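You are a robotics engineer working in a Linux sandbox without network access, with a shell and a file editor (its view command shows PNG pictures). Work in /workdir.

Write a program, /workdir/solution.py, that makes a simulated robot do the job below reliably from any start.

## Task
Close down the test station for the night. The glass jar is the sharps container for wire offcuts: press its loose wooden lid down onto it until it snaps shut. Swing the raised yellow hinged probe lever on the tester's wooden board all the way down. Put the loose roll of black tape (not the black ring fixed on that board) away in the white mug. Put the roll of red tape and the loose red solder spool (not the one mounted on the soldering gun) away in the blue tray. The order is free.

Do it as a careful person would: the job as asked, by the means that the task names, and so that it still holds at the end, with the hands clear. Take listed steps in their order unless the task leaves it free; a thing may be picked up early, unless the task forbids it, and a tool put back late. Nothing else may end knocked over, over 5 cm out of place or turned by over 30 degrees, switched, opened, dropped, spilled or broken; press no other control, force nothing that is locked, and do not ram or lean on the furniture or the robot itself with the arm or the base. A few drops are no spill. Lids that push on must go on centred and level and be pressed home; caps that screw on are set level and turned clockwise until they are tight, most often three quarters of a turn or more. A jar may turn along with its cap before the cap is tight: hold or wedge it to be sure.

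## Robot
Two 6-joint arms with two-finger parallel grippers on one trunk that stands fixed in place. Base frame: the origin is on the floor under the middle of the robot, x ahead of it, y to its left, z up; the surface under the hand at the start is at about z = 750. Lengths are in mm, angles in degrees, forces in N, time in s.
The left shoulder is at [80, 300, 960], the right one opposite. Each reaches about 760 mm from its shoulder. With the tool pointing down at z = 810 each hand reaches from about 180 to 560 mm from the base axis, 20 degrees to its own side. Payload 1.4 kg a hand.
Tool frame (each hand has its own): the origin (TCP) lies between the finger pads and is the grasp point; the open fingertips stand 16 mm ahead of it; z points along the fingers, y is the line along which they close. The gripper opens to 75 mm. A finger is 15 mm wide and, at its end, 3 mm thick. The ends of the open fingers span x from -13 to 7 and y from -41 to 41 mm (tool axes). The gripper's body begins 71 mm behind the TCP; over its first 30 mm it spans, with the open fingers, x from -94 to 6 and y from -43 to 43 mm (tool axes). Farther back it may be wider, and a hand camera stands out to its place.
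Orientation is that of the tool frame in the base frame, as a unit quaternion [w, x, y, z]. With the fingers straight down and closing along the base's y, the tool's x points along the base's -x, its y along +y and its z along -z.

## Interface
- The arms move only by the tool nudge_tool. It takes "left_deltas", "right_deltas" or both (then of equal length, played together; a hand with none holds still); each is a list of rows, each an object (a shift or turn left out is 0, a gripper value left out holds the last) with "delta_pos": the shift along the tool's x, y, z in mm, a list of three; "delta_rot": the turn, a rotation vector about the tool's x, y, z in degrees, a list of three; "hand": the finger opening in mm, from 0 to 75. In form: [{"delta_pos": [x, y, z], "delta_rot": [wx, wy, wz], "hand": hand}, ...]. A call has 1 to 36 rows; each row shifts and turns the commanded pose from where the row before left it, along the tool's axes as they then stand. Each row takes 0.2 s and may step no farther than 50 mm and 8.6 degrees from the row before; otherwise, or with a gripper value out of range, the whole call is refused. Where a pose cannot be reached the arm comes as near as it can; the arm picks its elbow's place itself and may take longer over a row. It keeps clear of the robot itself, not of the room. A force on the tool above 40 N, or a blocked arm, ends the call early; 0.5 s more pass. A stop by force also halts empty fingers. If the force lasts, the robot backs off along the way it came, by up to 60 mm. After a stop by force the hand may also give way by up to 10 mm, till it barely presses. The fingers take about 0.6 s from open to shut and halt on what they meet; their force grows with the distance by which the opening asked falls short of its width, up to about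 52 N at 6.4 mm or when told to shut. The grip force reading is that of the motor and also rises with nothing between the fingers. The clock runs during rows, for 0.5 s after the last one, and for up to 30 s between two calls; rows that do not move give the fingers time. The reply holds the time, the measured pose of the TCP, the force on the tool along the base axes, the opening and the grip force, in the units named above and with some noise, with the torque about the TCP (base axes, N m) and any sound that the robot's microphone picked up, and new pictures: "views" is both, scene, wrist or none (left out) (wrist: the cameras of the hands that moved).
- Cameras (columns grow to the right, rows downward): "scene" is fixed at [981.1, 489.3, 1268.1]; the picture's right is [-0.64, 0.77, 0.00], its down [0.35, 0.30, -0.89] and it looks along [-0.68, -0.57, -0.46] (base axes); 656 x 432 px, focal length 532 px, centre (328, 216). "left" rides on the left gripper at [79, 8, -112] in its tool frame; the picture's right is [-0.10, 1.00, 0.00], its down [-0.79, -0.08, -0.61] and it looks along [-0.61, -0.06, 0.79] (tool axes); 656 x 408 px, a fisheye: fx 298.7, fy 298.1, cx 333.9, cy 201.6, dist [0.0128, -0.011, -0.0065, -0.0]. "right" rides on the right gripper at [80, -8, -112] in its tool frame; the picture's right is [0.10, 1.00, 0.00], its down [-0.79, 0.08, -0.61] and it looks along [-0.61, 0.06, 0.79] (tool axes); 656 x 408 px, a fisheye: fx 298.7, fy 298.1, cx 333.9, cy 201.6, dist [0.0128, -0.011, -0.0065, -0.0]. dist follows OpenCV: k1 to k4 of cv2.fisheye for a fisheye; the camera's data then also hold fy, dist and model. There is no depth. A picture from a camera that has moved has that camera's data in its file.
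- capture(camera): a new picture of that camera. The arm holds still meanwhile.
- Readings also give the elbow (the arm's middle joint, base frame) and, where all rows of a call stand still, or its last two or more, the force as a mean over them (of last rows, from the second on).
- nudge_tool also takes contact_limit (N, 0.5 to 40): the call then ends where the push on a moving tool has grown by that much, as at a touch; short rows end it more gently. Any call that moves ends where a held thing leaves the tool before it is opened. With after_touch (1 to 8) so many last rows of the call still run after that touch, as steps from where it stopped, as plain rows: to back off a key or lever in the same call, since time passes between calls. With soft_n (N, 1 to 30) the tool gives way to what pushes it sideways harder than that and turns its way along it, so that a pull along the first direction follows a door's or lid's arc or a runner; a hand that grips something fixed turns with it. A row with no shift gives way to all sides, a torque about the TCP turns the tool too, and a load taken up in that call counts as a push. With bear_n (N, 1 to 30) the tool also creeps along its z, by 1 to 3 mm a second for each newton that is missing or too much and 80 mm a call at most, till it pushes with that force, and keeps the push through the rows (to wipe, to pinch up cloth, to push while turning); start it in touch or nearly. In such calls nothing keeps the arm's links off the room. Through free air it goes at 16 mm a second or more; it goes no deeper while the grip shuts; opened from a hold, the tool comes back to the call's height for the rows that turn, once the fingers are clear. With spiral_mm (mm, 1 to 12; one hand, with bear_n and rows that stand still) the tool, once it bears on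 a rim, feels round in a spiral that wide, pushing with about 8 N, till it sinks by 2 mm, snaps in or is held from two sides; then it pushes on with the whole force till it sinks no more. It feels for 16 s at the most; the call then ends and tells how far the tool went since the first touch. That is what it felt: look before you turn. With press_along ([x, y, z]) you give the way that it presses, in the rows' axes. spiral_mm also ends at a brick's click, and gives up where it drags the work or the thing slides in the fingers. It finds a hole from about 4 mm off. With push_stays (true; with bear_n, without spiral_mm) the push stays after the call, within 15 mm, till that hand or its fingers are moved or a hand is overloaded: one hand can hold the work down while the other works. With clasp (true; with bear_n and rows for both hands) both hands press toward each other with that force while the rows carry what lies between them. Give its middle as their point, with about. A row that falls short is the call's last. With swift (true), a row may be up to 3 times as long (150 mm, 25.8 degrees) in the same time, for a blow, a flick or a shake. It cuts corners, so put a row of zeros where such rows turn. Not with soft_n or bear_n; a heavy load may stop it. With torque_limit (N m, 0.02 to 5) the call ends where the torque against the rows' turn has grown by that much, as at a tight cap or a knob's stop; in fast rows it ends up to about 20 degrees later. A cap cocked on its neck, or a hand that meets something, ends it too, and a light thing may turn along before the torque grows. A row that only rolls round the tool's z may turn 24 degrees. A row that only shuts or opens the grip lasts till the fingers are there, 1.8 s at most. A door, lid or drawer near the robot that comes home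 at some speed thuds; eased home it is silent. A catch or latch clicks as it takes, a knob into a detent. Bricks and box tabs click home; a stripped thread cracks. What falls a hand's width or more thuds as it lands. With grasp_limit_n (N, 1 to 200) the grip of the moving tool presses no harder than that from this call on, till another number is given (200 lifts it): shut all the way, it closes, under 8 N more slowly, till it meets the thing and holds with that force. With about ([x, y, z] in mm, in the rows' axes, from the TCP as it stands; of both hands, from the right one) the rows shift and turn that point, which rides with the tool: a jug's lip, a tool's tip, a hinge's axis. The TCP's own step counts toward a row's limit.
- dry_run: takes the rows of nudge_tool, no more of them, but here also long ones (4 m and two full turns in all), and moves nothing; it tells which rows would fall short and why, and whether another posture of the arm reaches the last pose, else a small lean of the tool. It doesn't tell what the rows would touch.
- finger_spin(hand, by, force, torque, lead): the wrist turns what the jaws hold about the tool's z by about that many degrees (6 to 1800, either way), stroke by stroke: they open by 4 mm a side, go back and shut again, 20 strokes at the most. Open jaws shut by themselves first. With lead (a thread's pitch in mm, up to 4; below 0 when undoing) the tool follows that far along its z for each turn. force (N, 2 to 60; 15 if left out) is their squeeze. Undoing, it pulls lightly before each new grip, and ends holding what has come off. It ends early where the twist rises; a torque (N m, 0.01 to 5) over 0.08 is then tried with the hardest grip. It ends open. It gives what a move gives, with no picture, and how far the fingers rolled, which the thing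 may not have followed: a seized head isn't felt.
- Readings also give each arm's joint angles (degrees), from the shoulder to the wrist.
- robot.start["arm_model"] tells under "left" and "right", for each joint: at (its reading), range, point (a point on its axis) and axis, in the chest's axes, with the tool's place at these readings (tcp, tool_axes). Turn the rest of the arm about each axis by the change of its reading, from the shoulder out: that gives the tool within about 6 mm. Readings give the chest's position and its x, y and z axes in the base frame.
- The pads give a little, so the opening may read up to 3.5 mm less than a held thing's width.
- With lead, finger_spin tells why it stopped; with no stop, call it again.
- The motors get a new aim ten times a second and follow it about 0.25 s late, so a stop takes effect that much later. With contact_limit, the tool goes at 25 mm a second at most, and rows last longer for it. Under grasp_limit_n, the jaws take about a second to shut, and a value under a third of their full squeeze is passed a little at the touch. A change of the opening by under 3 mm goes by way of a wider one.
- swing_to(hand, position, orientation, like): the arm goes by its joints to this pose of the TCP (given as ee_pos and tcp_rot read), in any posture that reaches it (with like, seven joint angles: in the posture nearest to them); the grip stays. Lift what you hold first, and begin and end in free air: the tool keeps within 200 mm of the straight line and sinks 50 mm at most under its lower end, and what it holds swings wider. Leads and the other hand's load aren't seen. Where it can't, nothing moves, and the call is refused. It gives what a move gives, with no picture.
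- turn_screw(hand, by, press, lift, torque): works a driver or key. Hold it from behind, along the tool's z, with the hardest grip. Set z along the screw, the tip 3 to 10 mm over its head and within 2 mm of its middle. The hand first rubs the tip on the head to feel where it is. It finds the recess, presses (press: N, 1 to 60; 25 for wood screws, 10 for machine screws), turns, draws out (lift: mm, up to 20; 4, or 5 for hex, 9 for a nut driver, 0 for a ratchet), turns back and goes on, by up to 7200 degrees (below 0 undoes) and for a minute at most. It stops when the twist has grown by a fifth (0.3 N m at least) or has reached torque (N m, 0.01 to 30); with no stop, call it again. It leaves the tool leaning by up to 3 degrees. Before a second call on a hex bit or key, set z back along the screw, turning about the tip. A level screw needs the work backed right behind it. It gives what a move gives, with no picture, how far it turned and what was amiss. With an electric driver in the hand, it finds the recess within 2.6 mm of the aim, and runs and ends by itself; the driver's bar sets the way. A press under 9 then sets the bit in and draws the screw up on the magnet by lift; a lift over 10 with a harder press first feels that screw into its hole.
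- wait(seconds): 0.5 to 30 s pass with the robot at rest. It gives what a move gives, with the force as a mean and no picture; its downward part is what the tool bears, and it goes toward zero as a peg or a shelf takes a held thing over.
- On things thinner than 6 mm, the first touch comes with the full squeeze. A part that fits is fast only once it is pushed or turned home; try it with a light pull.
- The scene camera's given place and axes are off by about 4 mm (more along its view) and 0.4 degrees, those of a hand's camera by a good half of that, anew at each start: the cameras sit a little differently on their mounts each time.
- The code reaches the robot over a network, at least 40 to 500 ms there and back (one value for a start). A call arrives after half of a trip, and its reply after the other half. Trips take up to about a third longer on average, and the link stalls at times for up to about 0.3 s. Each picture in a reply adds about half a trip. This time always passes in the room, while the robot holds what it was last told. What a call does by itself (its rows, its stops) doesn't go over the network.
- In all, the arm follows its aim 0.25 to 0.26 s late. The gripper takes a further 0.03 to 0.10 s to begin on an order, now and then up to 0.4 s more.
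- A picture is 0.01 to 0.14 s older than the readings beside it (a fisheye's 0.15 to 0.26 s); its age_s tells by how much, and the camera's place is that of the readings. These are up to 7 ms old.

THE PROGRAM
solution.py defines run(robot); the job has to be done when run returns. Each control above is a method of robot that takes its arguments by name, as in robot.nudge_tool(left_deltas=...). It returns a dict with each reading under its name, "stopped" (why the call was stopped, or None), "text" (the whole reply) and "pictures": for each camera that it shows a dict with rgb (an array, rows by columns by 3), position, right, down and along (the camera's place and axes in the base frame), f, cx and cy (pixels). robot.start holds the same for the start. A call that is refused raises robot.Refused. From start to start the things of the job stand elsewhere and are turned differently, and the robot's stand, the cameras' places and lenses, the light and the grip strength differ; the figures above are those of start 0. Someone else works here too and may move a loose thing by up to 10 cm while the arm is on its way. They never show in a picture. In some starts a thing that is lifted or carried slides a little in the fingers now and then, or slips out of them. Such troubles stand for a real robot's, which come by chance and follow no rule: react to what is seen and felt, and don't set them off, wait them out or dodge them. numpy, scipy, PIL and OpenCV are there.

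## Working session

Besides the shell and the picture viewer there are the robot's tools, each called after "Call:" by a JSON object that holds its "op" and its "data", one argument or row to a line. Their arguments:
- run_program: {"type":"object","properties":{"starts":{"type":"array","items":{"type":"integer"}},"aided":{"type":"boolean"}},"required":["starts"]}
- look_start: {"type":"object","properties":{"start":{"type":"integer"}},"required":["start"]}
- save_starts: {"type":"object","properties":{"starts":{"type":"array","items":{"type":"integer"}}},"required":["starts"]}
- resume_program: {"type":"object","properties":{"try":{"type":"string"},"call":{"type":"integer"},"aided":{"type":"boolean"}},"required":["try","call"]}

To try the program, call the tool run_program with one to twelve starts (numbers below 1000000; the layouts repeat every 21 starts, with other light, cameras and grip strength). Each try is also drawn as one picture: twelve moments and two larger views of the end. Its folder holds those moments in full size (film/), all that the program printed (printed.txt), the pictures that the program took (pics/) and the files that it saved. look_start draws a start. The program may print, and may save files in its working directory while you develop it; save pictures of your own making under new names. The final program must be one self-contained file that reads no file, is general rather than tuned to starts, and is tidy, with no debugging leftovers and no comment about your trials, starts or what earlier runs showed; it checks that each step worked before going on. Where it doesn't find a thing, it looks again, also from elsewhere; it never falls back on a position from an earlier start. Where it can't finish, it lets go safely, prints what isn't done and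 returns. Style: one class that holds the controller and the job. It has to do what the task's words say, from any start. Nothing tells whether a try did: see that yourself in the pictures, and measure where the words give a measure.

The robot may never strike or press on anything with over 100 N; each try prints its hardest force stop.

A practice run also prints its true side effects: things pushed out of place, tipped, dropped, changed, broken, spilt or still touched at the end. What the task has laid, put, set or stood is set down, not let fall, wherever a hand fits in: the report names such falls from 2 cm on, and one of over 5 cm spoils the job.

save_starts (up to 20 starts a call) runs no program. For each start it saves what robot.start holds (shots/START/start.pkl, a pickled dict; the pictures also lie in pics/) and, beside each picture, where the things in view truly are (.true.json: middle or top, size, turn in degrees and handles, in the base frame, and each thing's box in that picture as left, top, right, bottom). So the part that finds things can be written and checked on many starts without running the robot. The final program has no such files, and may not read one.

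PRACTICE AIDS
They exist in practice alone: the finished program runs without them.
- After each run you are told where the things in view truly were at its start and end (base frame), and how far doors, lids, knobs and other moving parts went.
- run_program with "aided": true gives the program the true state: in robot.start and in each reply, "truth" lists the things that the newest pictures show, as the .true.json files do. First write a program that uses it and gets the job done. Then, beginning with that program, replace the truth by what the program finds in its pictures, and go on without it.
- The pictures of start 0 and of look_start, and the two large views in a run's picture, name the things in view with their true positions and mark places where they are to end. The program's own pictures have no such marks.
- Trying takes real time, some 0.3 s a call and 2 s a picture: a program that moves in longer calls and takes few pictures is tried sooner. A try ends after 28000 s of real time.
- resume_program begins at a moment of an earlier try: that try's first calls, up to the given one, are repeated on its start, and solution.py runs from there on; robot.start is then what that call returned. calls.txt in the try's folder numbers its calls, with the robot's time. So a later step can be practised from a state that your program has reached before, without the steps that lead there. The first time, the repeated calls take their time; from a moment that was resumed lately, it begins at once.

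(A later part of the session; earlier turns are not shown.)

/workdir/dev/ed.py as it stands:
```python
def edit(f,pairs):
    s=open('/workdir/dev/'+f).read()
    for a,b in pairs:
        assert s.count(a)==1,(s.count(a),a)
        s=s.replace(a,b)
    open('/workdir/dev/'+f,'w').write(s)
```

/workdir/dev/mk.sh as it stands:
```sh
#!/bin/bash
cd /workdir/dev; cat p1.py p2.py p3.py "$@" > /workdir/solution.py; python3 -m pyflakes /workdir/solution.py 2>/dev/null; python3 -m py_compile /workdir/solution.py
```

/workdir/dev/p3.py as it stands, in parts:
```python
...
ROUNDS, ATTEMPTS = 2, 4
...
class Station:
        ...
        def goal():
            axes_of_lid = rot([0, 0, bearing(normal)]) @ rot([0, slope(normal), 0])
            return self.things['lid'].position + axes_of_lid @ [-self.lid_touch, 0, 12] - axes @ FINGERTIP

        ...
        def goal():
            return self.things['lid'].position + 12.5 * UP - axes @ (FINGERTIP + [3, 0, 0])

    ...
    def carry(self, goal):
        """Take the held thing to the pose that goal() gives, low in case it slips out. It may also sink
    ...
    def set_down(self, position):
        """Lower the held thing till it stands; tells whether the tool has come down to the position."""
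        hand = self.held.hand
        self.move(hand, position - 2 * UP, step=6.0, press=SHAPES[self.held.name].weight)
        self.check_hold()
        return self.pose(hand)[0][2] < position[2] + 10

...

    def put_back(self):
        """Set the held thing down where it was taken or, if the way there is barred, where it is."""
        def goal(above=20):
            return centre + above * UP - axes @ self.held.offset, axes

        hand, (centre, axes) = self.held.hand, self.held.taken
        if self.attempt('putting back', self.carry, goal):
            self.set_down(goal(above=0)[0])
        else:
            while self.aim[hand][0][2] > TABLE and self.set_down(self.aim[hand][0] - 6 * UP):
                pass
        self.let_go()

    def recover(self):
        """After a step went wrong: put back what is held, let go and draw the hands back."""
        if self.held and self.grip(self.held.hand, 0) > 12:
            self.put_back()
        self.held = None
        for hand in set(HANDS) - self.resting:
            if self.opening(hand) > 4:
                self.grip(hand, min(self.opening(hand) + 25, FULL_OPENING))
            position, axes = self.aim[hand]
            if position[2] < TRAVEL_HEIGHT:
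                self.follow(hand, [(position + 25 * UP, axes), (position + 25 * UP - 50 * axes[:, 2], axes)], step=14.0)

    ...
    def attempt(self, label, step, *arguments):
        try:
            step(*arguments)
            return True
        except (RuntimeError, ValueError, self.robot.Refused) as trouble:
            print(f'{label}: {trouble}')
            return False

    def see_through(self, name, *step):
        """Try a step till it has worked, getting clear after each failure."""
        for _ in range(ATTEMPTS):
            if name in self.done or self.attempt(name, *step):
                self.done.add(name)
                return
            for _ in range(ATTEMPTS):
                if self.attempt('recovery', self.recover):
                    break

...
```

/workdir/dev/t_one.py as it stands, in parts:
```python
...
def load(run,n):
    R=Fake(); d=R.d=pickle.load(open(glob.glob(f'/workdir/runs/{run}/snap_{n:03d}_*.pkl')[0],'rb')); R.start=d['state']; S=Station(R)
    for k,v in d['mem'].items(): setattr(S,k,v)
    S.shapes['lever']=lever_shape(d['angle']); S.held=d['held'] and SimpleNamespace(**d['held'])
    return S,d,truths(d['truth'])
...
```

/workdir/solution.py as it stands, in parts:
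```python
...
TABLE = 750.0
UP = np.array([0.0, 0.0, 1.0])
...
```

```bash
cd /workdir/runs; grep -E "put_back|recover|putting|HELD|TROUBLE" 044_start4410/log.txt | sed -E 's/(red t|black|mug|lid|tray):[^ ]+ //g' | cut -c1-130; cd ../dev; ./mk.sh
```

```text
[148] LOOK 3 left HELD [-0.5 -2.1 23.5] lean 1
[152] LOOK 4 left HELD [-2.1 -0.8 25.6] lean 1
[152] ===== recovery
[155] recover/grip l 1 aim [ 349. -117.  815.] err [-1.2  0.7  1. ] w 52.6
[155] ===== putting back
[156] LOOK 5 left HELD [-2.2 -0.8 25.2] lean 0
[163] recover/put_back/set_down l 4 aim [499.2  88.2 786.4] err [-3.8  2.3  3.2] w 52.6
[164] recover/put_back/let_go/grip l 1 aim [499.2  88.2 786.4] err [-3.9  2.   3.7] w 64.7
[165] recover/grip l 1 aim [499.2  88.2 786.4] err [-4.   1.8  3.7] w 74.5
[167] recover l 6 aim [489.   90.1 860.3] err [0.3 1.4 1.6] w 74.5
[190] LOOK 9 left HELD [-1.2 -0.6  7.6] lean 1
[190] ===== recovery
[193] recover/grip l 1 aim [440.  20. 815.] err [ 1.8 -3.7 -0.5] w 52.3
[193] ===== putting back
[193] TROUBLE putting back RuntimeError('barred')
[194] recover/put_back/set_down l 2 aim [440.  20. 807.] err [-1.1 -1.  -1.9] w 52.3
[195] recover/put_back/set_down l 2 aim [440.  20. 799.] err [-2.4 -0.7 -3.1] w 52.3
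[196] recover/put_back/set_down l 2 aim [440.  20. 791.] err [-2.6 -0.9 -2.2] w 52.3
[197] recover/put_back/set_down l 2 aim [440.  20. 783.] err [-1.6 -2.2  4.6] w 52.3
[198] recover/put_back/set_down l 2 aim [440.  20. 775.] err [ 2.2 -4.8 11.2] w 52.3
[199] recover/put_back/set_down l 2 aim [440.  20. 767.] err [ 6.6 -7.9 16.9] w 52.3
[200] recover/put_back/let_go/grip l 1 aim [440.  20. 767.] err [ 7.3 -8.  16.2] w 64.0
[201] recover/grip l 1 aim [440.  20. 767.] err [ 7.1 -7.8 15.7] w 74.9
[203] recover l 6 aim [436.6  29.8 840.9] err [-1.6 -4.2  1.2] w 74.9
[224] LOOK 13 left HELD [-0.2 -0.6  9.2] lean 1
[228] LOOK 14 left s1@90 HELD [-0.4 -0.4  8.9] lean 1
```

```bash
cd /workdir/runs; grep -E "LOOK|PLACE|PLAN|=====" 044_start4410/log.txt | sed -E 's/(red t|black|mug|tray):[^ ]+ //g' | cut -c1-120; cd ../dev; python3 - <<'E'
import glob,pickle
for f in sorted(glob.glob('/workdir/runs/044_start4410/snap*')):
    s=pickle.load(open(f,'rb')); print(f[-12:-4],s['state']['clock'],[t['centre'][:2] for t in s['truth'] if t['name'] in('glass storage jar',)],end='; ')
E
```

```text
[130] ===== a
[130] PLAN handle 0 None left tilt 12 head -11 clear 31 1.0s
[134] LOOK 1 left spool:0.58(0,0,0) lid:0.64(-0,-0,-0) s2@79 tray:0.56(-0,0,-0)
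[139] LOOK 2 left spool:0.55(0,0,0) lid:0.47(-0,-0,-0) s2@55 tray:0.42(-0,0,-0)
[148] LOOK 3 left HELD [-0.5 -2.1 23.5] lean 1
[152] LOOK 4 left HELD [-2.1 -0.8 25.6] lean 1
[152] ===== recovery
[155] ===== putting back
[156] LOOK 5 left HELD [-2.2 -0.8 25.2] lean 0
[167] ===== b
[171] LOOK 6 scene spool:0.72(0,-1,-0) lid:0.73(0,-0,-0) s1@58
[171] PLAN handle 138 146.0 left tilt 12 head -71 clear 26 0.8s
[177] LOOK 7 left spool:0.59(-1,0,-0) lid:0.62(-0,0,-0) s1@31 tray:0.58(-0,0,0)
[182] LOOK 8 left spool:0.55(-0,-0,-0) tray:0.40(-0,0,0)
[190] LOOK 9 left HELD [-1.2 -0.6  7.6] lean 1
[190] ===== recovery
[193] ===== putting back
[203] ===== spool
[207] LOOK 10 scene spool:0.71(-1,2,-0) lid:0.70(-13,6,-0) s1@25
[207] PLAN handle 138 146.0 left tilt 24 head -37 clear 17 1.0s
[213] LOOK 11 left spool:0.64(-1,1,-0) lid:0.67(-12,6,0) s2@-11 tray:0.57(-0,0,0)
[216] LOOK 12 left spool:0.57(-1,1,-0) tray:0.53(-0,0,0)
[224] LOOK 13 left HELD [-0.2 -0.6  9.2] lean 1
[228] LOOK 14 left lid:0.64(-12,6,0) s1@90 HELD [-0.4 -0.4  8.9] lean 1
[237] LOOK 15 left spool:0.71(1,-1,-0) lid:0.69(-11,6,1) s1@33 tray:0.61(-1,0,0)
001_left 133.9 [[530.0, -64.0]]; 002_left 139.1 [[530.0, -64.0]]; 003_left 148.1 [[530.0, -64.0]]; 004_left 152.4 [[530.0, -64.0]]; 005_left 156.1 [[530.0, -64.0]]; 06_scene 170.8 [[530.0, -64.0]]; 007_left 176.9 [[530.0, -64.0]]; 008_left 181.9 [[530.0, -64.0]]; 009_left 190.4 [[530.0, -64.0]]; 10_scene 207.1 [[544.0, -69.0]]; 011_left 213.2 [[544.0, -69.0]]; 012_left 216.4 [[544.0, -69.0]]; 013_left 224.2 [[544.0, -69.0]]; 014_left 228.1 [[544.0, -69.0]]; 015_left 236.8 [[544.0, -69.0]]; 
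```

```bash
cd /workdir/dev; python3 - <<'E'
from ed import edit
edit('p3.py',[
('''    def put_back(self):
        """Set the held thing down where it was taken or, if the way there is barred, where it is."""
''','''    def put_back(self, barred):
        """Set the held thing down where it was taken or, if the way there is barred, where it is."""
'''),
('''        if self.attempt('putting back', self.carry, goal):
            self.set_down(goal(above=0)[0])
        else:
            while self.aim[hand][0][2] > TABLE and self.set_down(self.aim[hand][0] - 6 * UP):
                pass
''','''        if barred:
            while self.aim[hand][0][2] > TABLE and self.set_down(self.aim[hand][0] - 6 * UP):
                pass
        else:
            self.carry(goal)
            self.set_down(goal(above=0)[0])
'''),
("    def recover(self):","    def recover(self, barred):"),
("            self.put_back()\n","            self.put_back(barred)\n"),
('''            for _ in range(ATTEMPTS):
                if self.attempt('recovery', self.recover):
''','''            for barred in (False, False, True, True):
                if self.attempt('recovery', self.recover, barred):
'''),
])
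E
./mk.sh; awk 'length>120' ../solution.py; diff v4/p3.py p3.py | grep -c '^[<>]'; cp ../solution.py final_c.py; grep -n -E "open\(|pickle|truth|TODO" ../solution.py
```

```text
92
```

Call:
{"op": "run_program", "data": {
  "starts": [5040,5061,8122,9143,15004,27165,31006,44187,58208,70009,86230,91251]
}}

```text
start 5040: the program ran to its end; ended at 206 s after 124 calls; force stops 0; side effects: none; picture: runs/045_start5040/film.png
truly, at the start (base frame, mm): glass storage jar middle [530.0, -64.0, 792.0], turned -135.0 degrees; probe lever middle [570.0, -281.0, 823.0], turned to 95.0 degrees (shut 0.0, open 95.0); insulating tape middle [590.0, 133.0, 759.0], turned 76.0 degrees; mug middle [658.0, 6.0, 797.0], turned 146.0 degrees; solder spool middle [506.0, 86.0, 764.0], turned -76.0 degrees; blue tray middle [385.0, -145.0, 765.0], turned -132.0 degrees; insulating tape middle [405.0, 11.0, 759.0], turned 130.0 degrees; kitchen scale middle [262.0, -283.0, 759.0], turned -135.0 degrees; kitchen scale tare button middle [162.0, -261.0, 769.0], slid to -0.0 (shut 0.0, open 2.0); lid middle [527.0, -67.0, 844.0], turned -135.0 degrees; led tester cord middle [550.0, -379.0, 776.0]
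truly, at the end (base frame, mm): glass storage jar middle [530.0, -64.0, 792.0], turned -135.0 degrees; probe lever middle [532.0, -244.0, 780.0], turned to -0.0 degrees (shut 0.0, open 95.0); mug middle [658.0, 6.0, 797.0], turned 146.0 degrees; solder spool middle [349.0, -110.0, 768.0], turned -106.0 degrees; blue tray middle [390.0, -140.0, 765.0], turned -132.0 degrees; insulating tape middle [418.0, -169.0, 763.0], turned 47.0 degrees; kitchen scale middle [262.0, -283.0, 759.0], turned -135.0 degrees; kitchen scale tare button middle [162.0, -261.0, 769.0], slid to -0.0 (shut 0.0, open 2.0); led tester cord middle [550.0, -379.0, 776.0]; fume fan plug middle [481.0, -566.0, 787.0], turned -135.0 degrees; led tester plug middle [552.0, -495.0, 787.0], turned -135.0 degrees; lid middle [531.0, -63.0, 838.0], turned -135.0 degrees; fume fan cord middle [612.0, -350.0, 761.0]; test button middle [660.0, -242.0, 817.0], slid to -0.0 (shut 0.0, open 4.0); voltage dial middle [696.0, -212.0, 820.0], turned to 0.0 degrees (shut -40.0, open 40.0); soldering gun plug middle [490.0, 90.0, 665.0], turned -135.0 degrees
truly, parts that move: probe lever turns from 0 (shut) to 95 (open) degrees: 95 at the start, -0 to 95 on the way, -0 at the end; kitchen scale tare button slides from 0 (shut) to 2 (open) mm: -0 at the start, -0 to -0 on the way, -0 at the end; test button slides from 0 (shut) to 4 (open) mm: -0 at the start, -0 to -0 on the way, -0 at the end; voltage dial turns from -40 (shut) to 40 (open) degrees: 0 at the start, 0 to 0 on the way, 0 at the end; tester power switch slides from 0 (shut) to 12 (open) mm: 0 at the start, 0 to 0 on the way, 0 at the end; top bench drawer unit drawer slides from 0 (shut) to 315 (open) mm: 0 at the start, 0 to 0 on the way, 0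 at the end; pliers handle turns from 0 (shut) to 32 (open) degrees: 17 at the start, 17 to 17 on the way, 17 at the end; gun power switch slides from 0 (shut) to 8 (open) mm: 8 at the start, 8 to 8 on the way, 8 at the end
The test station is closed down.

start 5061: the program ran to its end; ended at 234 s after 126 calls; force stops 0; side effects: none; picture: runs/045_start5061/film.png
truly, at the start (base frame, mm): glass storage jar middle [530.0, -64.0, 792.0], turned -135.0 degrees; probe lever middle [570.0, -281.0, 823.0], turned to 95.0 degrees (shut 0.0, open 95.0); insulating tape middle [590.0, 133.0, 759.0], turned 76.0 degrees; mug middle [658.0, 6.0, 797.0], turned 146.0 degrees; solder spool middle [506.0, 86.0, 764.0], turned -76.0 degrees; blue tray middle [385.0, -145.0, 765.0], turned -132.0 degrees; insulating tape middle [405.0, 11.0, 759.0], turned 130.0 degrees; kitchen scale middle [262.0, -283.0, 759.0], turned -135.0 degrees; led tester cord middle [550.0, -379.0, 776.0]; fume fan cord middle [612.0, -350.0, 761.0]; led tester plug middle [552.0, -495.0, 787.0], turned -135.0 degrees; kitchen scale tare button middle [162.0, -261.0, 769.0], slid to -0.0 (shut 0.0, open 2.0); lid middle [527.0, -67.0, 844.0], turned -135.0 degrees; test button middle [660.0, -242.0, 817.0], slid to -0.0 (shut 0.0, open 4.0); fume fan plug middle [481.0, -566.0, 787.0], turned -135.0 degrees; short wire middle [535.0, -68.0, 756.0], turned -135.0 degrees
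truly, at the end (base frame, mm): glass storage jar middle [530.0, -64.0, 792.0], turned -135.0 degrees; probe lever middle [532.0, -244.0, 780.0], turned to -0.0 degrees (shut 0.0, open 95.0); mug middle [658.0, 6.0, 797.0], turned 146.0 degrees; solder spool middle [344.0, -113.0, 768.0], turned -106.0 degrees; blue tray middle [382.0, -149.0, 765.0], turned -132.0 degrees; insulating tape middle [414.0, -175.0, 763.0], turned 47.0 degrees; kitchen scale middle [262.0, -283.0, 759.0], turned -135.0 degrees; kitchen scale tare button middle [162.0, -261.0, 769.0], slid to -0.0 (shut 0.0, open 2.0); led tester cord middle [550.0, -379.0, 776.0]; fume fan plug middle [481.0, -566.0, 787.0], turned -135.0 degrees; led tester plug middle [552.0, -495.0, 787.0], turned -135.0 degrees; lid middle [531.0, -63.0, 838.0], turned -136.0 degrees; fume fan cord middle [612.0, -350.0, 761.0]; test button middle [660.0, -242.0, 817.0], slid to -0.0 (shut 0.0, open 4.0); voltage dial middle [696.0, -212.0, 820.0], turned to 0.0 degrees (shut -40.0, open 40.0); soldering gun plug middle [490.0, 90.0, 665.0], turned -135.0 degrees
truly, parts that move: probe lever turns from 0 (shut) to 95 (open) degrees: 95 at the start, -0 to 95 on the way, -0 at the end; kitchen scale tare button slides from 0 (shut) to 2 (open) mm: -0 at the start, -0 to -0 on the way, -0 at the end; test button slides from 0 (shut) to 4 (open) mm: -0 at the start, -0 to -0 on the way, -0 at the end; voltage dial turns from -40 (shut) to 40 (open) degrees: 0 at the start, 0 to 0 on the way, 0 at the end; tester power switch slides from 0 (shut) to 12 (open) mm: 0 at the start, 0 to 0 on the way, 0 at the end; top bench drawer unit drawer slides from 0 (shut) to 315 (open) mm: 0 at the start, 0 to 0 on the way, 0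 at the end; pliers handle turns from 0 (shut) to 32 (open) degrees: 17 at the start, 17 to 17 on the way, 17 at the end; gun power switch slides from 0 (shut) to 8 (open) mm: 8 at the start, 8 to 8 on the way, 8 at the end
The test station is closed down.

start 8122: the program ran to its end; ended at 227 s after 125 calls; force stops 0; side effects: none; picture: runs/045_start8122/film.png
truly, at the start (base frame, mm): glass storage jar middle [495.0, -28.0, 792.0], turned -135.0 degrees; probe lever middle [534.0, -246.0, 823.0], turned to 95.0 degrees (shut 0.0, open 95.0); insulating tape middle [547.0, 132.0, 759.0], turned -45.0 degrees; mug middle [646.0, 81.0, 797.0], turned 137.0 degrees; solder spool middle [448.0, 118.0, 764.0], turned -59.0 degrees; blue tray middle [313.0, -76.0, 765.0], turned -146.0 degrees; insulating tape middle [368.0, 52.0, 759.0], turned 137.0 degrees; kitchen scale middle [226.0, -247.0, 759.0], turned -135.0 degrees; kitchen scale tare button middle [127.0, -226.0, 769.0], slid to -0.0 (shut 0.0, open 2.0); lid middle [492.0, -32.0, 844.0], turned -135.0 degrees; short wire middle [491.0, -24.0, 756.0], turned -135.0 degrees; led tester cord middle [514.0, -343.0, 776.0]; soldering gun plug middle [455.0, 125.0, 665.0], turned -135.0 degrees; test button middle [625.0, -206.0, 817.0], slid to -0.0 (shut 0.0, open 4.0)
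truly, at the end (base frame, mm): glass storage jar middle [495.0, -28.0, 792.0], turned -135.0 degrees; probe lever middle [497.0, -209.0, 780.0], turned to -0.0 degrees (shut 0.0, open 95.0); mug middle [646.0, 81.0, 797.0], turned 137.0 degrees; solder spool middle [286.0, -40.0, 768.0], turned -103.0 degrees; blue tray middle [310.0, -79.0, 765.0], turned -146.0 degrees; insulating tape middle [333.0, -109.0, 763.0], turned 46.0 degrees; kitchen scale middle [226.0, -247.0, 759.0], turned -135.0 degrees; led tester cord middle [514.0, -343.0, 776.0]; kitchen scale tare button middle [127.0, -226.0, 769.0], slid to -0.0 (shut 0.0, open 2.0); fume fan plug middle [445.0, -530.0, 787.0], turned -135.0 degrees; led tester plug middle [516.0, -460.0, 787.0], turned -135.0 degrees; fume fan cord middle [576.0, -314.0, 761.0]; test button middle [625.0, -206.0, 817.0], slid to -0.0 (shut 0.0, open 4.0); lid middle [495.0, -28.0, 838.0], turned -136.0 degrees; soldering gun plug middle [455.0, 125.0, 665.0], turned -135.0 degrees; voltage dial middle [660.0, -177.0, 820.0], turned to 0.0 degrees (shut -40.0, open 40.0)
truly, parts that move: probe lever turns from 0 (shut) to 95 (open) degrees: 95 at the start, -0 to 95 on the way, -0 at the end; kitchen scale tare button slides from 0 (shut) to 2 (open) mm: -0 at the start, -0 to -0 on the way, -0 at the end; test button slides from 0 (shut) to 4 (open) mm: -0 at the start, -0 to -0 on the way, -0 at the end; voltage dial turns from -40 (shut) to 40 (open) degrees: 0 at the start, 0 to 0 on the way, 0 at the end; tester power switch slides from 0 (shut) to 12 (open) mm: 0 at the start, 0 to 0 on the way, 0 at the end; pliers handle turns from 0 (shut) to 32 (open) degrees: 17 at the start, 17 to 17 on the way, 17 at the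 end; gun power switch slides from 0 (shut) to 8 (open) mm: 8 at the start, 8 to 8 on the way, 8 at the end; fan switch slides from 0 (shut) to 12 (open) mm: 0 at the start, 0 to 0 on the way, 0 at the end
The test station is closed down.

start 9143: the program ran to its end; ended at 255 s after 125 calls; force stops 0; side effects: none; picture: runs/045_start9143/film.png
truly, at the start (base frame, mm): glass storage jar middle [495.0, -28.0, 792.0], turned -135.0 degrees; probe lever middle [534.0, -246.0, 823.0], turned to 95.0 degrees (shut 0.0, open 95.0); insulating tape middle [566.0, 178.0, 759.0], turned 175.0 degrees; mug middle [626.0, 45.0, 797.0], turned -109.0 degrees; solder spool middle [492.0, 110.0, 764.0], turned -146.0 degrees; blue tray middle [333.0, -73.0, 765.0], turned -134.0 degrees; insulating tape middle [378.0, 47.0, 759.0], turned -28.0 degrees; kitchen scale middle [226.0, -247.0, 759.0], turned -135.0 degrees; lid middle [492.0, -32.0, 844.0], turned -135.0 degrees; soldering gun plug middle [455.0, 125.0, 665.0], turned -135.0 degrees; led tester cord middle [514.0, -343.0, 776.0]
truly, at the end (base frame, mm): glass storage jar middle [495.0, -28.0, 792.0], turned -135.0 degrees; probe lever middle [497.0, -209.0, 780.0], turned to -0.0 degrees (shut 0.0, open 95.0); mug middle [626.0, 45.0, 797.0], turned -109.0 degrees; solder spool middle [364.0, -100.0, 768.0], turned -175.0 degrees; blue tray middle [333.0, -73.0, 765.0], turned -134.0 degrees; insulating tape middle [299.0, -38.0, 763.0], turned -119.0 degrees; kitchen scale middle [226.0, -247.0, 759.0], turned -135.0 degrees; led tester cord middle [514.0, -343.0, 776.0]; fume fan plug middle [445.0, -530.0, 787.0], turned -135.0 degrees; led tester plug middle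 [516.0, -460.0, 787.0], turned -135.0 degrees; fume fan cord middle [576.0, -314.0, 761.0]; test button middle [625.0, -206.0, 817.0], slid to -0.0 (shut 0.0, open 4.0); lid middle [496.0, -28.0, 838.0], turned -133.0 degrees; soldering gun plug middle [455.0, 125.0, 665.0], turned -135.0 degrees; voltage dial middle [660.0, -177.0, 820.0], turned to 0.0 degrees (shut -40.0, open 40.0); soldering gun middle [700.0, 338.0, 766.0], turned -133.0 degrees
truly, parts that move: probe lever turns from 0 (shut) to 95 (open) degrees: 95 at the start, -0 to 95 on the way, -0 at the end; test button slides from 0 (shut) to 4 (open) mm: -0 at the start, -0 to -0 on the way, -0 at the end; voltage dial turns from -40 (shut) to 40 (open) degrees: 0 at the start, 0 to 0 on the way, 0 at the end; tester power switch slides from 0 (shut) to 12 (open) mm: 0 at the start, 0 to 0 on the way, 0 at the end; pliers handle turns from 0 (shut) to 32 (open) degrees: 17 at the start, 17 to 17 on the way, 17 at the end; gun power switch slides from 0 (shut) to 8 (open) mm: 8 at the start, 8 to 8 on the way, 8 at the end; kitchen scale tare button slides from 0 (shut) to 2 (open) mm: -0 at the start, -0 to -0 on the way, -0 at the end
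The test station is closed down.

start 15004: the program ran to its end; ended at 220 s after 124 calls; force stops 0; side effects: none; picture: runs/045_start15004/film.png
truly, at the start (base frame, mm): glass storage jar middle [495.0, -28.0, 792.0], turned -135.0 degrees; probe lever middle [534.0, -246.0, 823.0], turned to 95.0 degrees (shut 0.0, open 95.0); insulating tape middle [545.0, 165.0, 759.0], turned 35.0 degrees; mug middle [602.0, 51.0, 797.0], turned 116.0 degrees; solder spool middle [477.0, 83.0, 764.0], turned -38.0 degrees; blue tray middle [334.0, -99.0, 765.0], turned 51.0 degrees; insulating tape middle [407.0, 30.0, 759.0], turned 75.0 degrees; led tester cord middle [514.0, -343.0, 776.0]; kitchen scale middle [226.0, -247.0, 759.0], turned -135.0 degrees; led tester plug middle [516.0, -460.0, 787.0], turned -135.0 degrees; fume fan cord middle [576.0, -314.0, 761.0]; fume fan plug middle [445.0, -530.0, 787.0], turned -135.0 degrees; test button middle [625.0, -206.0, 817.0], slid to -0.0 (shut 0.0, open 4.0); soldering gun plug middle [455.0, 125.0, 665.0], turned -135.0 degrees; lid middle [492.0, -32.0, 844.0], turned -135.0 degrees; kitchen scale tare button middle [127.0, -226.0, 769.0], slid to -0.0 (shut 0.0, open 2.0)
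truly, at the end (base frame, mm): glass storage jar middle [495.0, -28.0, 792.0], turned -135.0 degrees; probe lever middle [497.0, -209.0, 780.0], turned to -0.0 degrees (shut 0.0, open 95.0); mug middle [602.0, 51.0, 797.0], turned 116.0 degrees; solder spool middle [366.0, -124.0, 768.0], turned -20.0 degrees; blue tray middle [334.0, -99.0, 765.0], turned 51.0 degrees; insulating tape middle [296.0, -71.0, 763.0], turned 157.0 degrees; kitchen scale middle [226.0, -247.0, 759.0], turned -135.0 degrees; kitchen scale tare button middle [127.0, -226.0, 769.0], slid to -0.0 (shut 0.0, open 2.0); led tester cord middle [514.0, -343.0, 776.0]; fume fan plug middle [445.0, -530.0, 787.0], turned -135.0 degrees; led tester plug middle [516.0, -460.0, 787.0], turned -135.0 degrees; fume fan cord middle [576.0, -314.0, 761.0]; soldering gun plug middle [455.0, 125.0, 665.0], turned -135.0 degrees; test button middle [625.0, -206.0, 817.0], slid to -0.0 (shut 0.0, open 4.0); lid middle [495.0, -28.0, 837.0], turned -135.0 degrees; voltage dial middle [660.0, -177.0, 820.0], turned to 0.0 degrees (shut -40.0, open 40.0)
truly, parts that move: probe lever turns from 0 (shut) to 95 (open) degrees: 95 at the start, -0 to 95 on the way, -0 at the end; test button slides from 0 (shut) to 4 (open) mm: -0 at the start, -0 to -0 on the way, -0 at the end; kitchen scale tare button slides from 0 (shut) to 2 (open) mm: -0 at the start, -0 to -0 on the way, -0 at the end; voltage dial turns from -40 (shut) to 40 (open) degrees: 0 at the start, 0 to 0 on the way, 0 at the end; tester power switch slides from 0 (shut) to 12 (open) mm: 0 at the start, 0 to 0 on the way, 0 at the end; gun power switch slides from 0 (shut) to 8 (open) mm: 8 at the start, 8 to 8 on the way, 8 at the end; pliers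 handle turns from 0 (shut) to 32 (open) degrees: 17 at the start, 17 to 17 on the way, 17 at the end
red tape: the red tape has been moved
The test station is closed down.

start 27165: the program ran to its end; ended at 212 s after 120 calls; force stops 0; side effects: none; picture: runs/045_start27165/film.png
truly, at the start (base frame, mm): glass storage jar middle [530.0, 7.0, 792.0], turned -135.0 degrees; probe lever middle [570.0, -210.0, 823.0], turned to 95.0 degrees (shut 0.0, open 95.0); insulating tape middle [610.0, 211.0, 759.0], turned -176.0 degrees; mug middle [670.0, 133.0, 797.0], turned 45.0 degrees; solder spool middle [513.0, 123.0, 764.0], turned -22.0 degrees; blue tray middle [385.0, -74.0, 765.0], turned -132.0 degrees; insulating tape middle [416.0, 77.0, 759.0], turned -112.0 degrees; led tester cord middle [550.0, -308.0, 776.0]; kitchen scale middle [262.0, -212.0, 759.0], turned -135.0 degrees; led tester plug middle [552.0, -424.0, 787.0], turned -135.0 degrees; fume fan plug middle [481.0, -495.0, 787.0], turned -135.0 degrees; fume fan cord middle [612.0, -279.0, 761.0]; soldering gun plug middle [490.0, 160.0, 665.0], turned -135.0 degrees; test button middle [660.0, -171.0, 817.0], slid to -0.0 (shut 0.0, open 4.0); lid middle [527.0, 3.0, 844.0], turned -135.0 degrees; short wire middle [526.0, 11.0, 756.0], turned -135.0 degrees
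truly, at the end (base frame, mm): glass storage jar middle [530.0, 7.0, 792.0], turned -135.0 degrees; probe lever middle [532.0, -173.0, 780.0], turned to -0.0 degrees (shut 0.0, open 95.0); mug middle [670.0, 133.0, 797.0], turned 45.0 degrees; solder spool middle [349.0, -43.0, 768.0], turned 10.0 degrees; blue tray middle [383.0, -77.0, 765.0], turned -132.0 degrees; insulating tape middle [417.0, -105.0, 763.0], turned -128.0 degrees; kitchen scale middle [262.0, -212.0, 759.0], turned -135.0 degrees; kitchen scale tare button middle [162.0, -190.0, 769.0], slid to -0.0 (shut 0.0, open 2.0); fume fan plug middle [481.0, -495.0, 787.0], turned -135.0 degrees; led tester cord middle [550.0, -308.0, 776.0]; led tester plug middle [552.0, -424.0, 787.0], turned -135.0 degrees; fume fan cord middle [612.0, -279.0, 761.0]; soldering gun plug middle [490.0, 160.0, 665.0], turned -135.0 degrees; lid middle [531.0, 7.0, 838.0], turned -136.0 degrees; test button middle [660.0, -171.0, 817.0], slid to -0.0 (shut 0.0, open 4.0)
truly, parts that move: probe lever turns from 0 (shut) to 95 (open) degrees: 95 at the start, 0 to 95 on the way, -0 at the end; test button slides from 0 (shut) to 4 (open) mm: -0 at the start, -0 to -0 on the way, -0 at the end; voltage dial turns from -40 (shut) to 40 (open) degrees: 0 at the start, 0 to 0 on the way, 0 at the end; kitchen scale tare button slides from 0 (shut) to 2 (open) mm: -0 at the start, -0 to -0 on the way, -0 at the end; tester power switch slides from 0 (shut) to 12 (open) mm: 0 at the start, 0 to 0 on the way, 0 at the end; pliers handle turns from 0 (shut) to 32 (open) degrees: 17 at the start, 17 to 17 on the way, 17 at the end; gun power switch slides from 0 (shut) to 8 (open) mm: 8 at the start, 8 to 8 on the way, 8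 at the end
The test station is closed down.

start 31006: the program ran to its end; ended at 214 s after 125 calls; force stops 0; side effects: none; picture: runs/045_start31006/film.png
truly, at the start (base frame, mm): glass storage jar middle [495.0, -28.0, 792.0], turned -135.0 degrees; probe lever middle [534.0, -246.0, 823.0], turned to 95.0 degrees (shut 0.0, open 95.0); insulating tape middle [545.0, 165.0, 759.0], turned 35.0 degrees; mug middle [602.0, 51.0, 797.0], turned 116.0 degrees; solder spool middle [477.0, 83.0, 764.0], turned -38.0 degrees; blue tray middle [334.0, -99.0, 765.0], turned 51.0 degrees; insulating tape middle [407.0, 30.0, 759.0], turned 75.0 degrees; kitchen scale middle [226.0, -247.0, 759.0], turned -135.0 degrees; lid middle [492.0, -32.0, 844.0], turned -135.0 degrees; soldering gun plug middle [455.0, 125.0, 665.0], turned -135.0 degrees; led tester cord middle [514.0, -343.0, 776.0]
truly, at the end (base frame, mm): glass storage jar middle [495.0, -28.0, 792.0], turned -135.0 degrees; probe lever middle [497.0, -209.0, 780.0], turned to -0.0 degrees (shut 0.0, open 95.0); mug middle [602.0, 51.0, 797.0], turned 116.0 degrees; solder spool middle [297.0, -73.0, 768.0], turned -24.0 degrees; blue tray middle [334.0, -99.0, 765.0], turned 51.0 degrees; insulating tape middle [366.0, -126.0, 763.0], turned 78.0 degrees; kitchen scale middle [226.0, -247.0, 759.0], turned -135.0 degrees; led tester cord middle [514.0, -343.0, 776.0]; fume fan plug middle [445.0, -530.0, 787.0], turned -135.0 degrees; led tester plug middle [516.0, -460.0, 787.0], turned -135.0 degrees; fume fan cord middle [576.0, -314.0, 761.0]; lid middle [495.0, -28.0, 837.0], turned -136.0 degrees; test button middle [625.0, -206.0, 817.0], slid to -0.0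 (shut 0.0, open 4.0); soldering gun plug middle [455.0, 125.0, 665.0], turned -135.0 degrees; voltage dial middle [660.0, -177.0, 820.0], turned to 0.0 degrees (shut -40.0, open 40.0)
truly, parts that move: probe lever turns from 0 (shut) to 95 (open) degrees: 95 at the start, -0 to 95 on the way, -0 at the end; test button slides from 0 (shut) to 4 (open) mm: -0 at the start, -0 to -0 on the way, -0 at the end; voltage dial turns from -40 (shut) to 40 (open) degrees: 0 at the start, 0 to 0 on the way, 0 at the end; tester power switch slides from 0 (shut) to 12 (open) mm: 0 at the start, 0 to 0 on the way, 0 at the end; top bench drawer unit drawer slides from 0 (shut) to 315 (open) mm: 0 at the start, 0 to 0 on the way, 0 at the end; pliers handle turns from 0 (shut) to 32 (open) degrees: 17 at the start, 17 to 17 on the way, 17 at the end; kitchen scale tare button slides from 0 (shut) to 2 (open) mm: -0 at the start, -0 to -0 on the way, -0 at the end; gun power switch slides from 0 (shut) to 8 (open) mm: 8 at the start, 8 to 8 on the way, 8 at the end
The test station is closed down.

start 44187: the program ran to its end; ended at 201 s after 117 calls; force stops 0; side effects: none; picture: runs/045_start44187/film.png
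truly, at the start (base frame, mm): glass storage jar middle [420.0, -20.0, 792.0], turned -90.0 degrees; probe lever middle [601.0, -146.0, 823.0], turned to 95.0 degrees (shut 0.0, open 95.0); insulating tape middle [337.0, 179.0, 759.0], turned -176.0 degrees; mug middle [470.0, 92.0, 797.0], turned 11.0 degrees; solder spool middle [293.0, 89.0, 764.0], turned 135.0 degrees; blue tray middle [375.0, -180.0, 765.0], turned -87.0 degrees; insulating tape middle [326.0, -52.0, 759.0], turned -87.0 degrees; gun power switch middle [302.0, 337.0, 786.0], slid to 8.0 (shut 0.0, open 8.0); soldering gun middle [306.0, 384.0, 766.0], turned -88.0 degrees; lid middle [420.0, -25.0, 844.0], turned -90.0 degrees; long-nose pliers middle [395.0, 326.0, 755.0], turned -117.0 degrees; solder feed trigger middle [285.0, 429.0, 763.0], slid to -0.0 (shut 0.0, open 9.0); pliers handle middle [418.0, 299.0, 755.0], turned to 17.0 degrees (shut 0.0, open 32.0); lamp cap middle [447.0, 396.0, 756.0], turned -31.0 degrees; lamp cap middle [443.0, 450.0, 756.0], turned 92.0 degrees; steel wool middle [525.0, 265.0, 768.0], turned -90.0 degrees
truly, at the end (base frame, mm): glass storage jar middle [420.0, -19.0, 792.0], turned -90.0 degrees; probe lever middle [549.0, -146.0, 780.0], turned to -0.0 degrees (shut 0.0, open 95.0); insulating tape middle [451.0, 87.0, 766.0], turned 179.0 degrees; mug middle [470.0, 92.0, 797.0], turned 11.0 degrees; solder spool middle [324.0, -186.0, 768.0], turned 102.0 degrees; blue tray middle [375.0, -180.0, 765.0], turned -87.0 degrees; insulating tape middle [417.0, -178.0, 763.0], turned -146.0 degrees; gun power switch middle [302.0, 337.0, 786.0], slid to 8.0 (shut 0.0, open 8.0); soldering gun middle [306.0, 384.0, 766.0], turned -88.0 degrees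; kitchen scale tare button middle [299.0, -420.0, 769.0], slid to -0.0 (shut 0.0, open 2.0); long-nose pliers middle [395.0, 326.0, 755.0], turned -117.0 degrees; kitchen scale middle [385.0, -365.0, 759.0], turned -90.0 degrees; solder feed trigger middle [285.0, 429.0, 763.0], slid to -0.0 (shut 0.0, open 9.0); pliers handle middle [418.0, 299.0, 755.0], turned to 17.0 degrees (shut 0.0, open 32.0); plastic chip middle [330.0, 445.0, 751.0], turned -90.0 degrees; lamp cap middle [447.0, 396.0, 756.0], turned -31.0 degrees
truly, parts that move: probe lever turns from 0 (shut) to 95 (open) degrees: 95 at the start, -0 to 95 on the way, -0 at the end; gun power switch slides from 0 (shut) to 8 (open) mm: 8 at the start, 8 to 8 on the way, 8 at the end; solder feed trigger slides from 0 (shut) to 9 (open) mm: -0 at the start, -0 to -0 on the way, -0 at the end; pliers handle turns from 0 (shut) to 32 (open) degrees: 17 at the start, 17 to 17 on the way, 17 at the end; kitchen scale tare button slides from 0 (shut) to 2 (open) mm: -0 at the start, -0 to -0 on the way, -0 at the end; test button slides from 0 (shut) to 4 (open) mm: -0 at the start, -0 to -0 on the way, -0 at the end; voltage dial turns from -40 (shut) to 40 (open) degrees: 0 at the start, 0 to 0 on the way, 0 at the end; tester power switch slides from 0 (shut) to 12 (open) mm: 0 at the start, 0 to 0 on the way, 0 at the end
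The test station is closed down.

start 58208: the program ran to its end; ended at 199 s after 124 calls; force stops 0; side effects: none; picture: runs/045_start58208/film.png
truly, at the start (base frame, mm): glass storage jar middle [530.0, -64.0, 792.0], turned -135.0 degrees; probe lever middle [570.0, -281.0, 823.0], turned to 95.0 degrees (shut 0.0, open 95.0); insulating tape middle [595.0, 130.0, 759.0], turned 153.0 degrees; mug middle [665.0, 20.0, 797.0], turned 62.0 degrees; solder spool middle [499.0, 54.0, 764.0], turned -159.0 degrees; blue tray middle [385.0, -145.0, 765.0], turned -132.0 degrees; insulating tape middle [436.0, -5.0, 759.0], turned 35.0 degrees; kitchen scale middle [262.0, -283.0, 759.0], turned -135.0 degrees; led tester cord middle [550.0, -379.0, 776.0]; fume fan cord middle [612.0, -350.0, 761.0]; led tester plug middle [552.0, -495.0, 787.0], turned -135.0 degrees; lid middle [527.0, -67.0, 844.0], turned -135.0 degrees; test button middle [660.0, -242.0, 817.0], slid to -0.0 (shut 0.0, open 4.0); fume fan plug middle [481.0, -566.0, 787.0], turned -135.0 degrees; short wire middle [539.0, -72.0, 756.0], turned -135.0 degrees; short wire middle [535.0, -68.0, 756.0], turned -135.0 degrees
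truly, at the end (base frame, mm): glass storage jar middle [536.0, -60.0, 792.0], turned -134.0 degrees; probe lever middle [532.0, -244.0, 780.0], turned to -0.0 degrees (shut 0.0, open 95.0); mug middle [665.0, 20.0, 797.0], turned 62.0 degrees; solder spool middle [350.0, -112.0, 768.0], turned -138.0 degrees; blue tray middle [385.0, -145.0, 765.0], turned -132.0 degrees; insulating tape middle [415.0, -171.0, 763.0], turned 22.0 degrees; kitchen scale middle [262.0, -283.0, 759.0], turned -135.0 degrees; kitchen scale tare button middle [162.0, -261.0, 769.0], slid to -0.0 (shut 0.0, open 2.0); led tester cord middle [550.0, -379.0, 776.0]; fume fan plug middle [481.0, -566.0, 787.0], turned -135.0 degrees; led tester plug middle [552.0, -495.0, 787.0], turned -135.0 degrees; fume fan cord middle [612.0, -350.0, 761.0]; lid middle [536.0, -60.0, 838.0], turned -136.0 degrees; test button middle [660.0, -242.0, 817.0], slid to -0.0 (shut 0.0, open 4.0); soldering gun plug middle [490.0, 90.0, 665.0], turned -135.0 degrees; voltage dial middle [696.0, -212.0, 820.0], turned to 0.0 degrees (shut -40.0, open 40.0)
truly, parts that move: probe lever turns from 0 (shut) to 95 (open) degrees: 95 at the start, -0 to 95 on the way, -0 at the end; test button slides from 0 (shut) to 4 (open) mm: -0 at the start, -0 to -0 on the way, -0 at the end; voltage dial turns from -40 (shut) to 40 (open) degrees: 0 at the start, 0 to 0 on the way, 0 at the end; kitchen scale tare button slides from 0 (shut) to 2 (open) mm: -0 at the start, -0 to -0 on the way, -0 at the end; tester power switch slides from 0 (shut) to 12 (open) mm: 0 at the start, 0 to 0 on the way, 0 at the end; top bench drawer unit drawer slides from 0 (shut) to 315 (open) mm: 0 at the start, 0 to 0 on the way, 0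 at the end; pliers handle turns from 0 (shut) to 32 (open) degrees: 17 at the start, 17 to 17 on the way, 17 at the end; gun power switch slides from 0 (shut) to 8 (open) mm: 8 at the start, 8 to 8 on the way, 8 at the end
The test station is closed down.

start 70009: the program ran to its end; ended at 256 s after 128 calls; force stops 0; side effects: none; picture: runs/045_start70009/film.png
truly, at the start (base frame, mm): glass storage jar middle [495.0, -28.0, 792.0], turned -135.0 degrees; probe lever middle [534.0, -246.0, 823.0], turned to 95.0 degrees (shut 0.0, open 95.0); insulating tape middle [547.0, 132.0, 759.0], turned -45.0 degrees; mug middle [646.0, 81.0, 797.0], turned 137.0 degrees; solder spool middle [448.0, 118.0, 764.0], turned -59.0 degrees; blue tray middle [313.0, -76.0, 765.0], turned -146.0 degrees; insulating tape middle [368.0, 52.0, 759.0], turned 137.0 degrees; led tester cord middle [514.0, -343.0, 776.0]; fume fan cord middle [576.0, -314.0, 761.0]; led tester plug middle [516.0, -460.0, 787.0], turned -135.0 degrees; kitchen scale middle [226.0, -247.0, 759.0], turned -135.0 degrees; fume fan plug middle [445.0, -530.0, 787.0], turned -135.0 degrees; test button middle [625.0, -206.0, 817.0], slid to -0.0 (shut 0.0, open 4.0); soldering gun plug middle [455.0, 125.0, 665.0], turned -135.0 degrees; lid middle [492.0, -32.0, 844.0], turned -135.0 degrees; voltage dial middle [660.0, -177.0, 820.0], turned to 0.0 degrees (shut -40.0, open 40.0)
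truly, at the end (base frame, mm): glass storage jar middle [495.0, -28.0, 792.0], turned -135.0 degrees; probe lever middle [497.0, -209.0, 780.0], turned to -0.0 degrees (shut 0.0, open 95.0); mug middle [646.0, 81.0, 797.0], turned 137.0 degrees; solder spool middle [286.0, -36.0, 768.0], turned -103.0 degrees; blue tray middle [311.0, -79.0, 765.0], turned -146.0 degrees; insulating tape middle [335.0, -109.0, 763.0], turned 46.0 degrees; kitchen scale middle [226.0, -247.0, 759.0], turned -135.0 degrees; led tester cord middle [514.0, -343.0, 776.0]; fume fan plug middle [445.0, -530.0, 787.0], turned -135.0 degrees; led tester plug middle [516.0, -460.0, 787.0], turned -135.0 degrees; fume fan cord middle [576.0, -314.0, 761.0]; test button middle [625.0, -206.0, 817.0], slid to -0.0 (shut 0.0, open 4.0); lid middle [495.0, -28.0, 838.0], turned -136.0 degrees; soldering gun plug middle [455.0, 125.0, 665.0], turned -135.0 degrees; voltage dial middle [660.0, -177.0, 820.0], turned to 0.0 degrees (shut -40.0, open 40.0); soldering gun middle [700.0, 338.0, 766.0], turned -133.0 degrees
truly, parts that move: probe lever turns from 0 (shut) to 95 (open) degrees: 95 at the start, -0 to 95 on the way, -0 at the end; test button slides from 0 (shut) to 4 (open) mm: -0 at the start, -0 to -0 on the way, -0 at the end; voltage dial turns from -40 (shut) to 40 (open) degrees: 0 at the start, 0 to 0 on the way, 0 at the end; tester power switch slides from 0 (shut) to 12 (open) mm: 0 at the start, 0 to 0 on the way, 0 at the end; pliers handle turns from 0 (shut) to 32 (open) degrees: 17 at the start, 17 to 17 on the way, 17 at the end; gun power switch slides from 0 (shut) to 8 (open) mm: 8 at the start, 8 to 8 on the way, 8 at the end; fan switch slides from 0 (shut) to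 12 (open) mm: 0 at the start, 0 to 0 on the way, 0 at the end
The test station is closed down.

start 86230: the program ran to its end; ended at 207 s after 128 calls; force stops 0; side effects: none; picture: runs/045_start86230/film.png
truly, at the start (base frame, mm): glass storage jar middle [530.0, -64.0, 792.0], turned -135.0 degrees; probe lever middle [570.0, -281.0, 823.0], turned to 95.0 degrees (shut 0.0, open 95.0); insulating tape middle [625.0, 160.0, 759.0], turned -130.0 degrees; mug middle [604.0, 32.0, 797.0], turned -134.0 degrees; solder spool middle [525.0, 92.0, 764.0], turned 40.0 degrees; blue tray middle [356.0, -120.0, 765.0], turned -140.0 degrees; insulating tape middle [415.0, 13.0, 759.0], turned 129.0 degrees; kitchen scale middle [262.0, -283.0, 759.0], turned -135.0 degrees; led tester cord middle [550.0, -379.0, 776.0]; fume fan cord middle [612.0, -350.0, 761.0]; led tester plug middle [552.0, -495.0, 787.0], turned -135.0 degrees; lid middle [527.0, -67.0, 844.0], turned -135.0 degrees; test button middle [660.0, -242.0, 817.0], slid to -0.0 (shut 0.0, open 4.0); fume fan plug middle [481.0, -566.0, 787.0], turned -135.0 degrees; short wire middle [535.0, -68.0, 756.0], turned -135.0 degrees; short wire middle [526.0, -59.0, 756.0], turned -135.0 degrees
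truly, at the end (base frame, mm): glass storage jar middle [531.0, -64.0, 792.0], turned -135.0 degrees; probe lever middle [532.0, -244.0, 780.0], turned to -0.0 degrees (shut 0.0, open 95.0); mug middle [604.0, 32.0, 797.0], turned -134.0 degrees; solder spool middle [326.0, -84.0, 768.0], turned 8.0 degrees; blue tray middle [356.0, -120.0, 765.0], turned -140.0 degrees; insulating tape middle [382.0, -151.0, 763.0], turned 52.0 degrees; kitchen scale middle [262.0, -283.0, 759.0], turned -135.0 degrees; kitchen scale tare button middle [162.0, -261.0, 769.0], slid to -0.0 (shut 0.0, open 2.0); led tester cord middle [550.0, -379.0, 776.0]; fume fan plug middle [481.0, -566.0, 787.0], turned -135.0 degrees; led tester plug middle [552.0, -495.0, 787.0], turned -135.0 degrees; fume fan cord middle [612.0, -350.0, 761.0]; lid middle [531.0, -64.0, 837.0], turned -136.0 degrees; test button middle [660.0, -242.0, 817.0], slid to -0.0 (shut 0.0, open 4.0); voltage dial middle [696.0, -212.0, 820.0], turned to 0.0 degrees (shut -40.0, open 40.0); soldering gun plug middle [490.0, 90.0, 665.0], turned -135.0 degrees
truly, parts that move: probe lever turns from 0 (shut) to 95 (open) degrees: 95 at the start, 0 to 95 on the way, -0 at the end; test button slides from 0 (shut) to 4 (open) mm: -0 at the start, -0 to -0 on the way, -0 at the end; voltage dial turns from -40 (shut) to 40 (open) degrees: 0 at the start, 0 to 0 on the way, 0 at the end; kitchen scale tare button slides from 0 (shut) to 2 (open) mm: -0 at the start, -0 to -0 on the way, -0 at the end; tester power switch slides from 0 (shut) to 12 (open) mm: 0 at the start, 0 to 0 on the way, 0 at the end; top bench drawer unit drawer slides from 0 (shut) to 315 (open) mm: 0 at the start, 0 to 0 on the way, 0 at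 the end; gun power switch slides from 0 (shut) to 8 (open) mm: 8 at the start, 8 to 8 on the way, 8 at the end; pliers handle turns from 0 (shut) to 32 (open) degrees: 17 at the start, 17 to 17 on the way, 17 at the end
The test station is closed down.

start 91251: the program ran to its end; ended at 220 s after 129 calls; force stops 0; side effects: none; picture: runs/045_start91251/film.png
truly, at the start (base frame, mm): glass storage jar middle [530.0, 7.0, 792.0], turned -135.0 degrees; probe lever middle [570.0, -210.0, 823.0], turned to 95.0 degrees (shut 0.0, open 95.0); insulating tape middle [588.0, 203.0, 759.0], turned -20.0 degrees; mug middle [663.0, 79.0, 797.0], turned 43.0 degrees; solder spool middle [511.0, 117.0, 764.0], turned 61.0 degrees; blue tray middle [385.0, -74.0, 765.0], turned -132.0 degrees; insulating tape middle [433.0, 54.0, 759.0], turned -42.0 degrees; led tester cord middle [550.0, -308.0, 776.0]; kitchen scale middle [262.0, -212.0, 759.0], turned -135.0 degrees; led tester plug middle [552.0, -424.0, 787.0], turned -135.0 degrees; fume fan plug middle [481.0, -495.0, 787.0], turned -135.0 degrees; fume fan cord middle [612.0, -279.0, 761.0]; soldering gun plug middle [490.0, 160.0, 665.0], turned -135.0 degrees; kitchen scale tare button middle [162.0, -190.0, 769.0], slid to -0.0 (shut 0.0, open 2.0); test button middle [660.0, -171.0, 817.0], slid to -0.0 (shut 0.0, open 4.0); lid middle [527.0, 3.0, 844.0], turned -135.0 degrees
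truly, at the end (base frame, mm): glass storage jar middle [530.0, 7.0, 792.0], turned -135.0 degrees; probe lever middle [532.0, -173.0, 780.0], turned to -0.0 degrees (shut 0.0, open 95.0); mug middle [663.0, 79.0, 797.0], turned 43.0 degrees; solder spool middle [348.0, -43.0, 768.0], turned 92.0 degrees; blue tray middle [385.0, -76.0, 765.0], turned -132.0 degrees; insulating tape middle [415.0, -104.0, 763.0], turned -41.0 degrees; kitchen scale middle [262.0, -212.0, 759.0], turned -135.0 degrees; kitchen scale tare button middle [162.0, -190.0, 769.0], slid to -0.0 (shut 0.0, open 2.0); fume fan plug middle [481.0, -495.0, 787.0], turned -135.0 degrees; led tester cord middle [550.0, -308.0, 776.0]; led tester plug middle [552.0, -424.0, 787.0], turned -135.0 degrees; fume fan cord middle [612.0, -279.0, 761.0]; soldering gun plug middle [490.0, 160.0, 665.0], turned -135.0 degrees; test button middle [660.0, -171.0, 817.0], slid to -0.0 (shut 0.0, open 4.0); lid middle [531.0, 7.0, 838.0], turned -135.0 degrees
truly, parts that move: probe lever turns from 0 (shut) to 95 (open) degrees: 95 at the start, -0 to 95 on the way, -0 at the end; kitchen scale tare button slides from 0 (shut) to 2 (open) mm: -0 at the start, -0 to -0 on the way, -0 at the end; test button slides from 0 (shut) to 4 (open) mm: -0 at the start, -0 to -0 on the way, -0 at the end; voltage dial turns from -40 (shut) to 40 (open) degrees: 0 at the start, 0 to 0 on the way, 0 at the end; tester power switch slides from 0 (shut) to 12 (open) mm: 0 at the start, 0 to 0 on the way, 0 at the end; pliers handle turns from 0 (shut) to 32 (open) degrees: 17 at the start, 17 to 17 on the way, 17 at the end; gun power switch slides from 0 (shut) to 8 (open) mm: 8 at the start, 8 to 8 on the way, 8 at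 the end
The test station is closed down.
```

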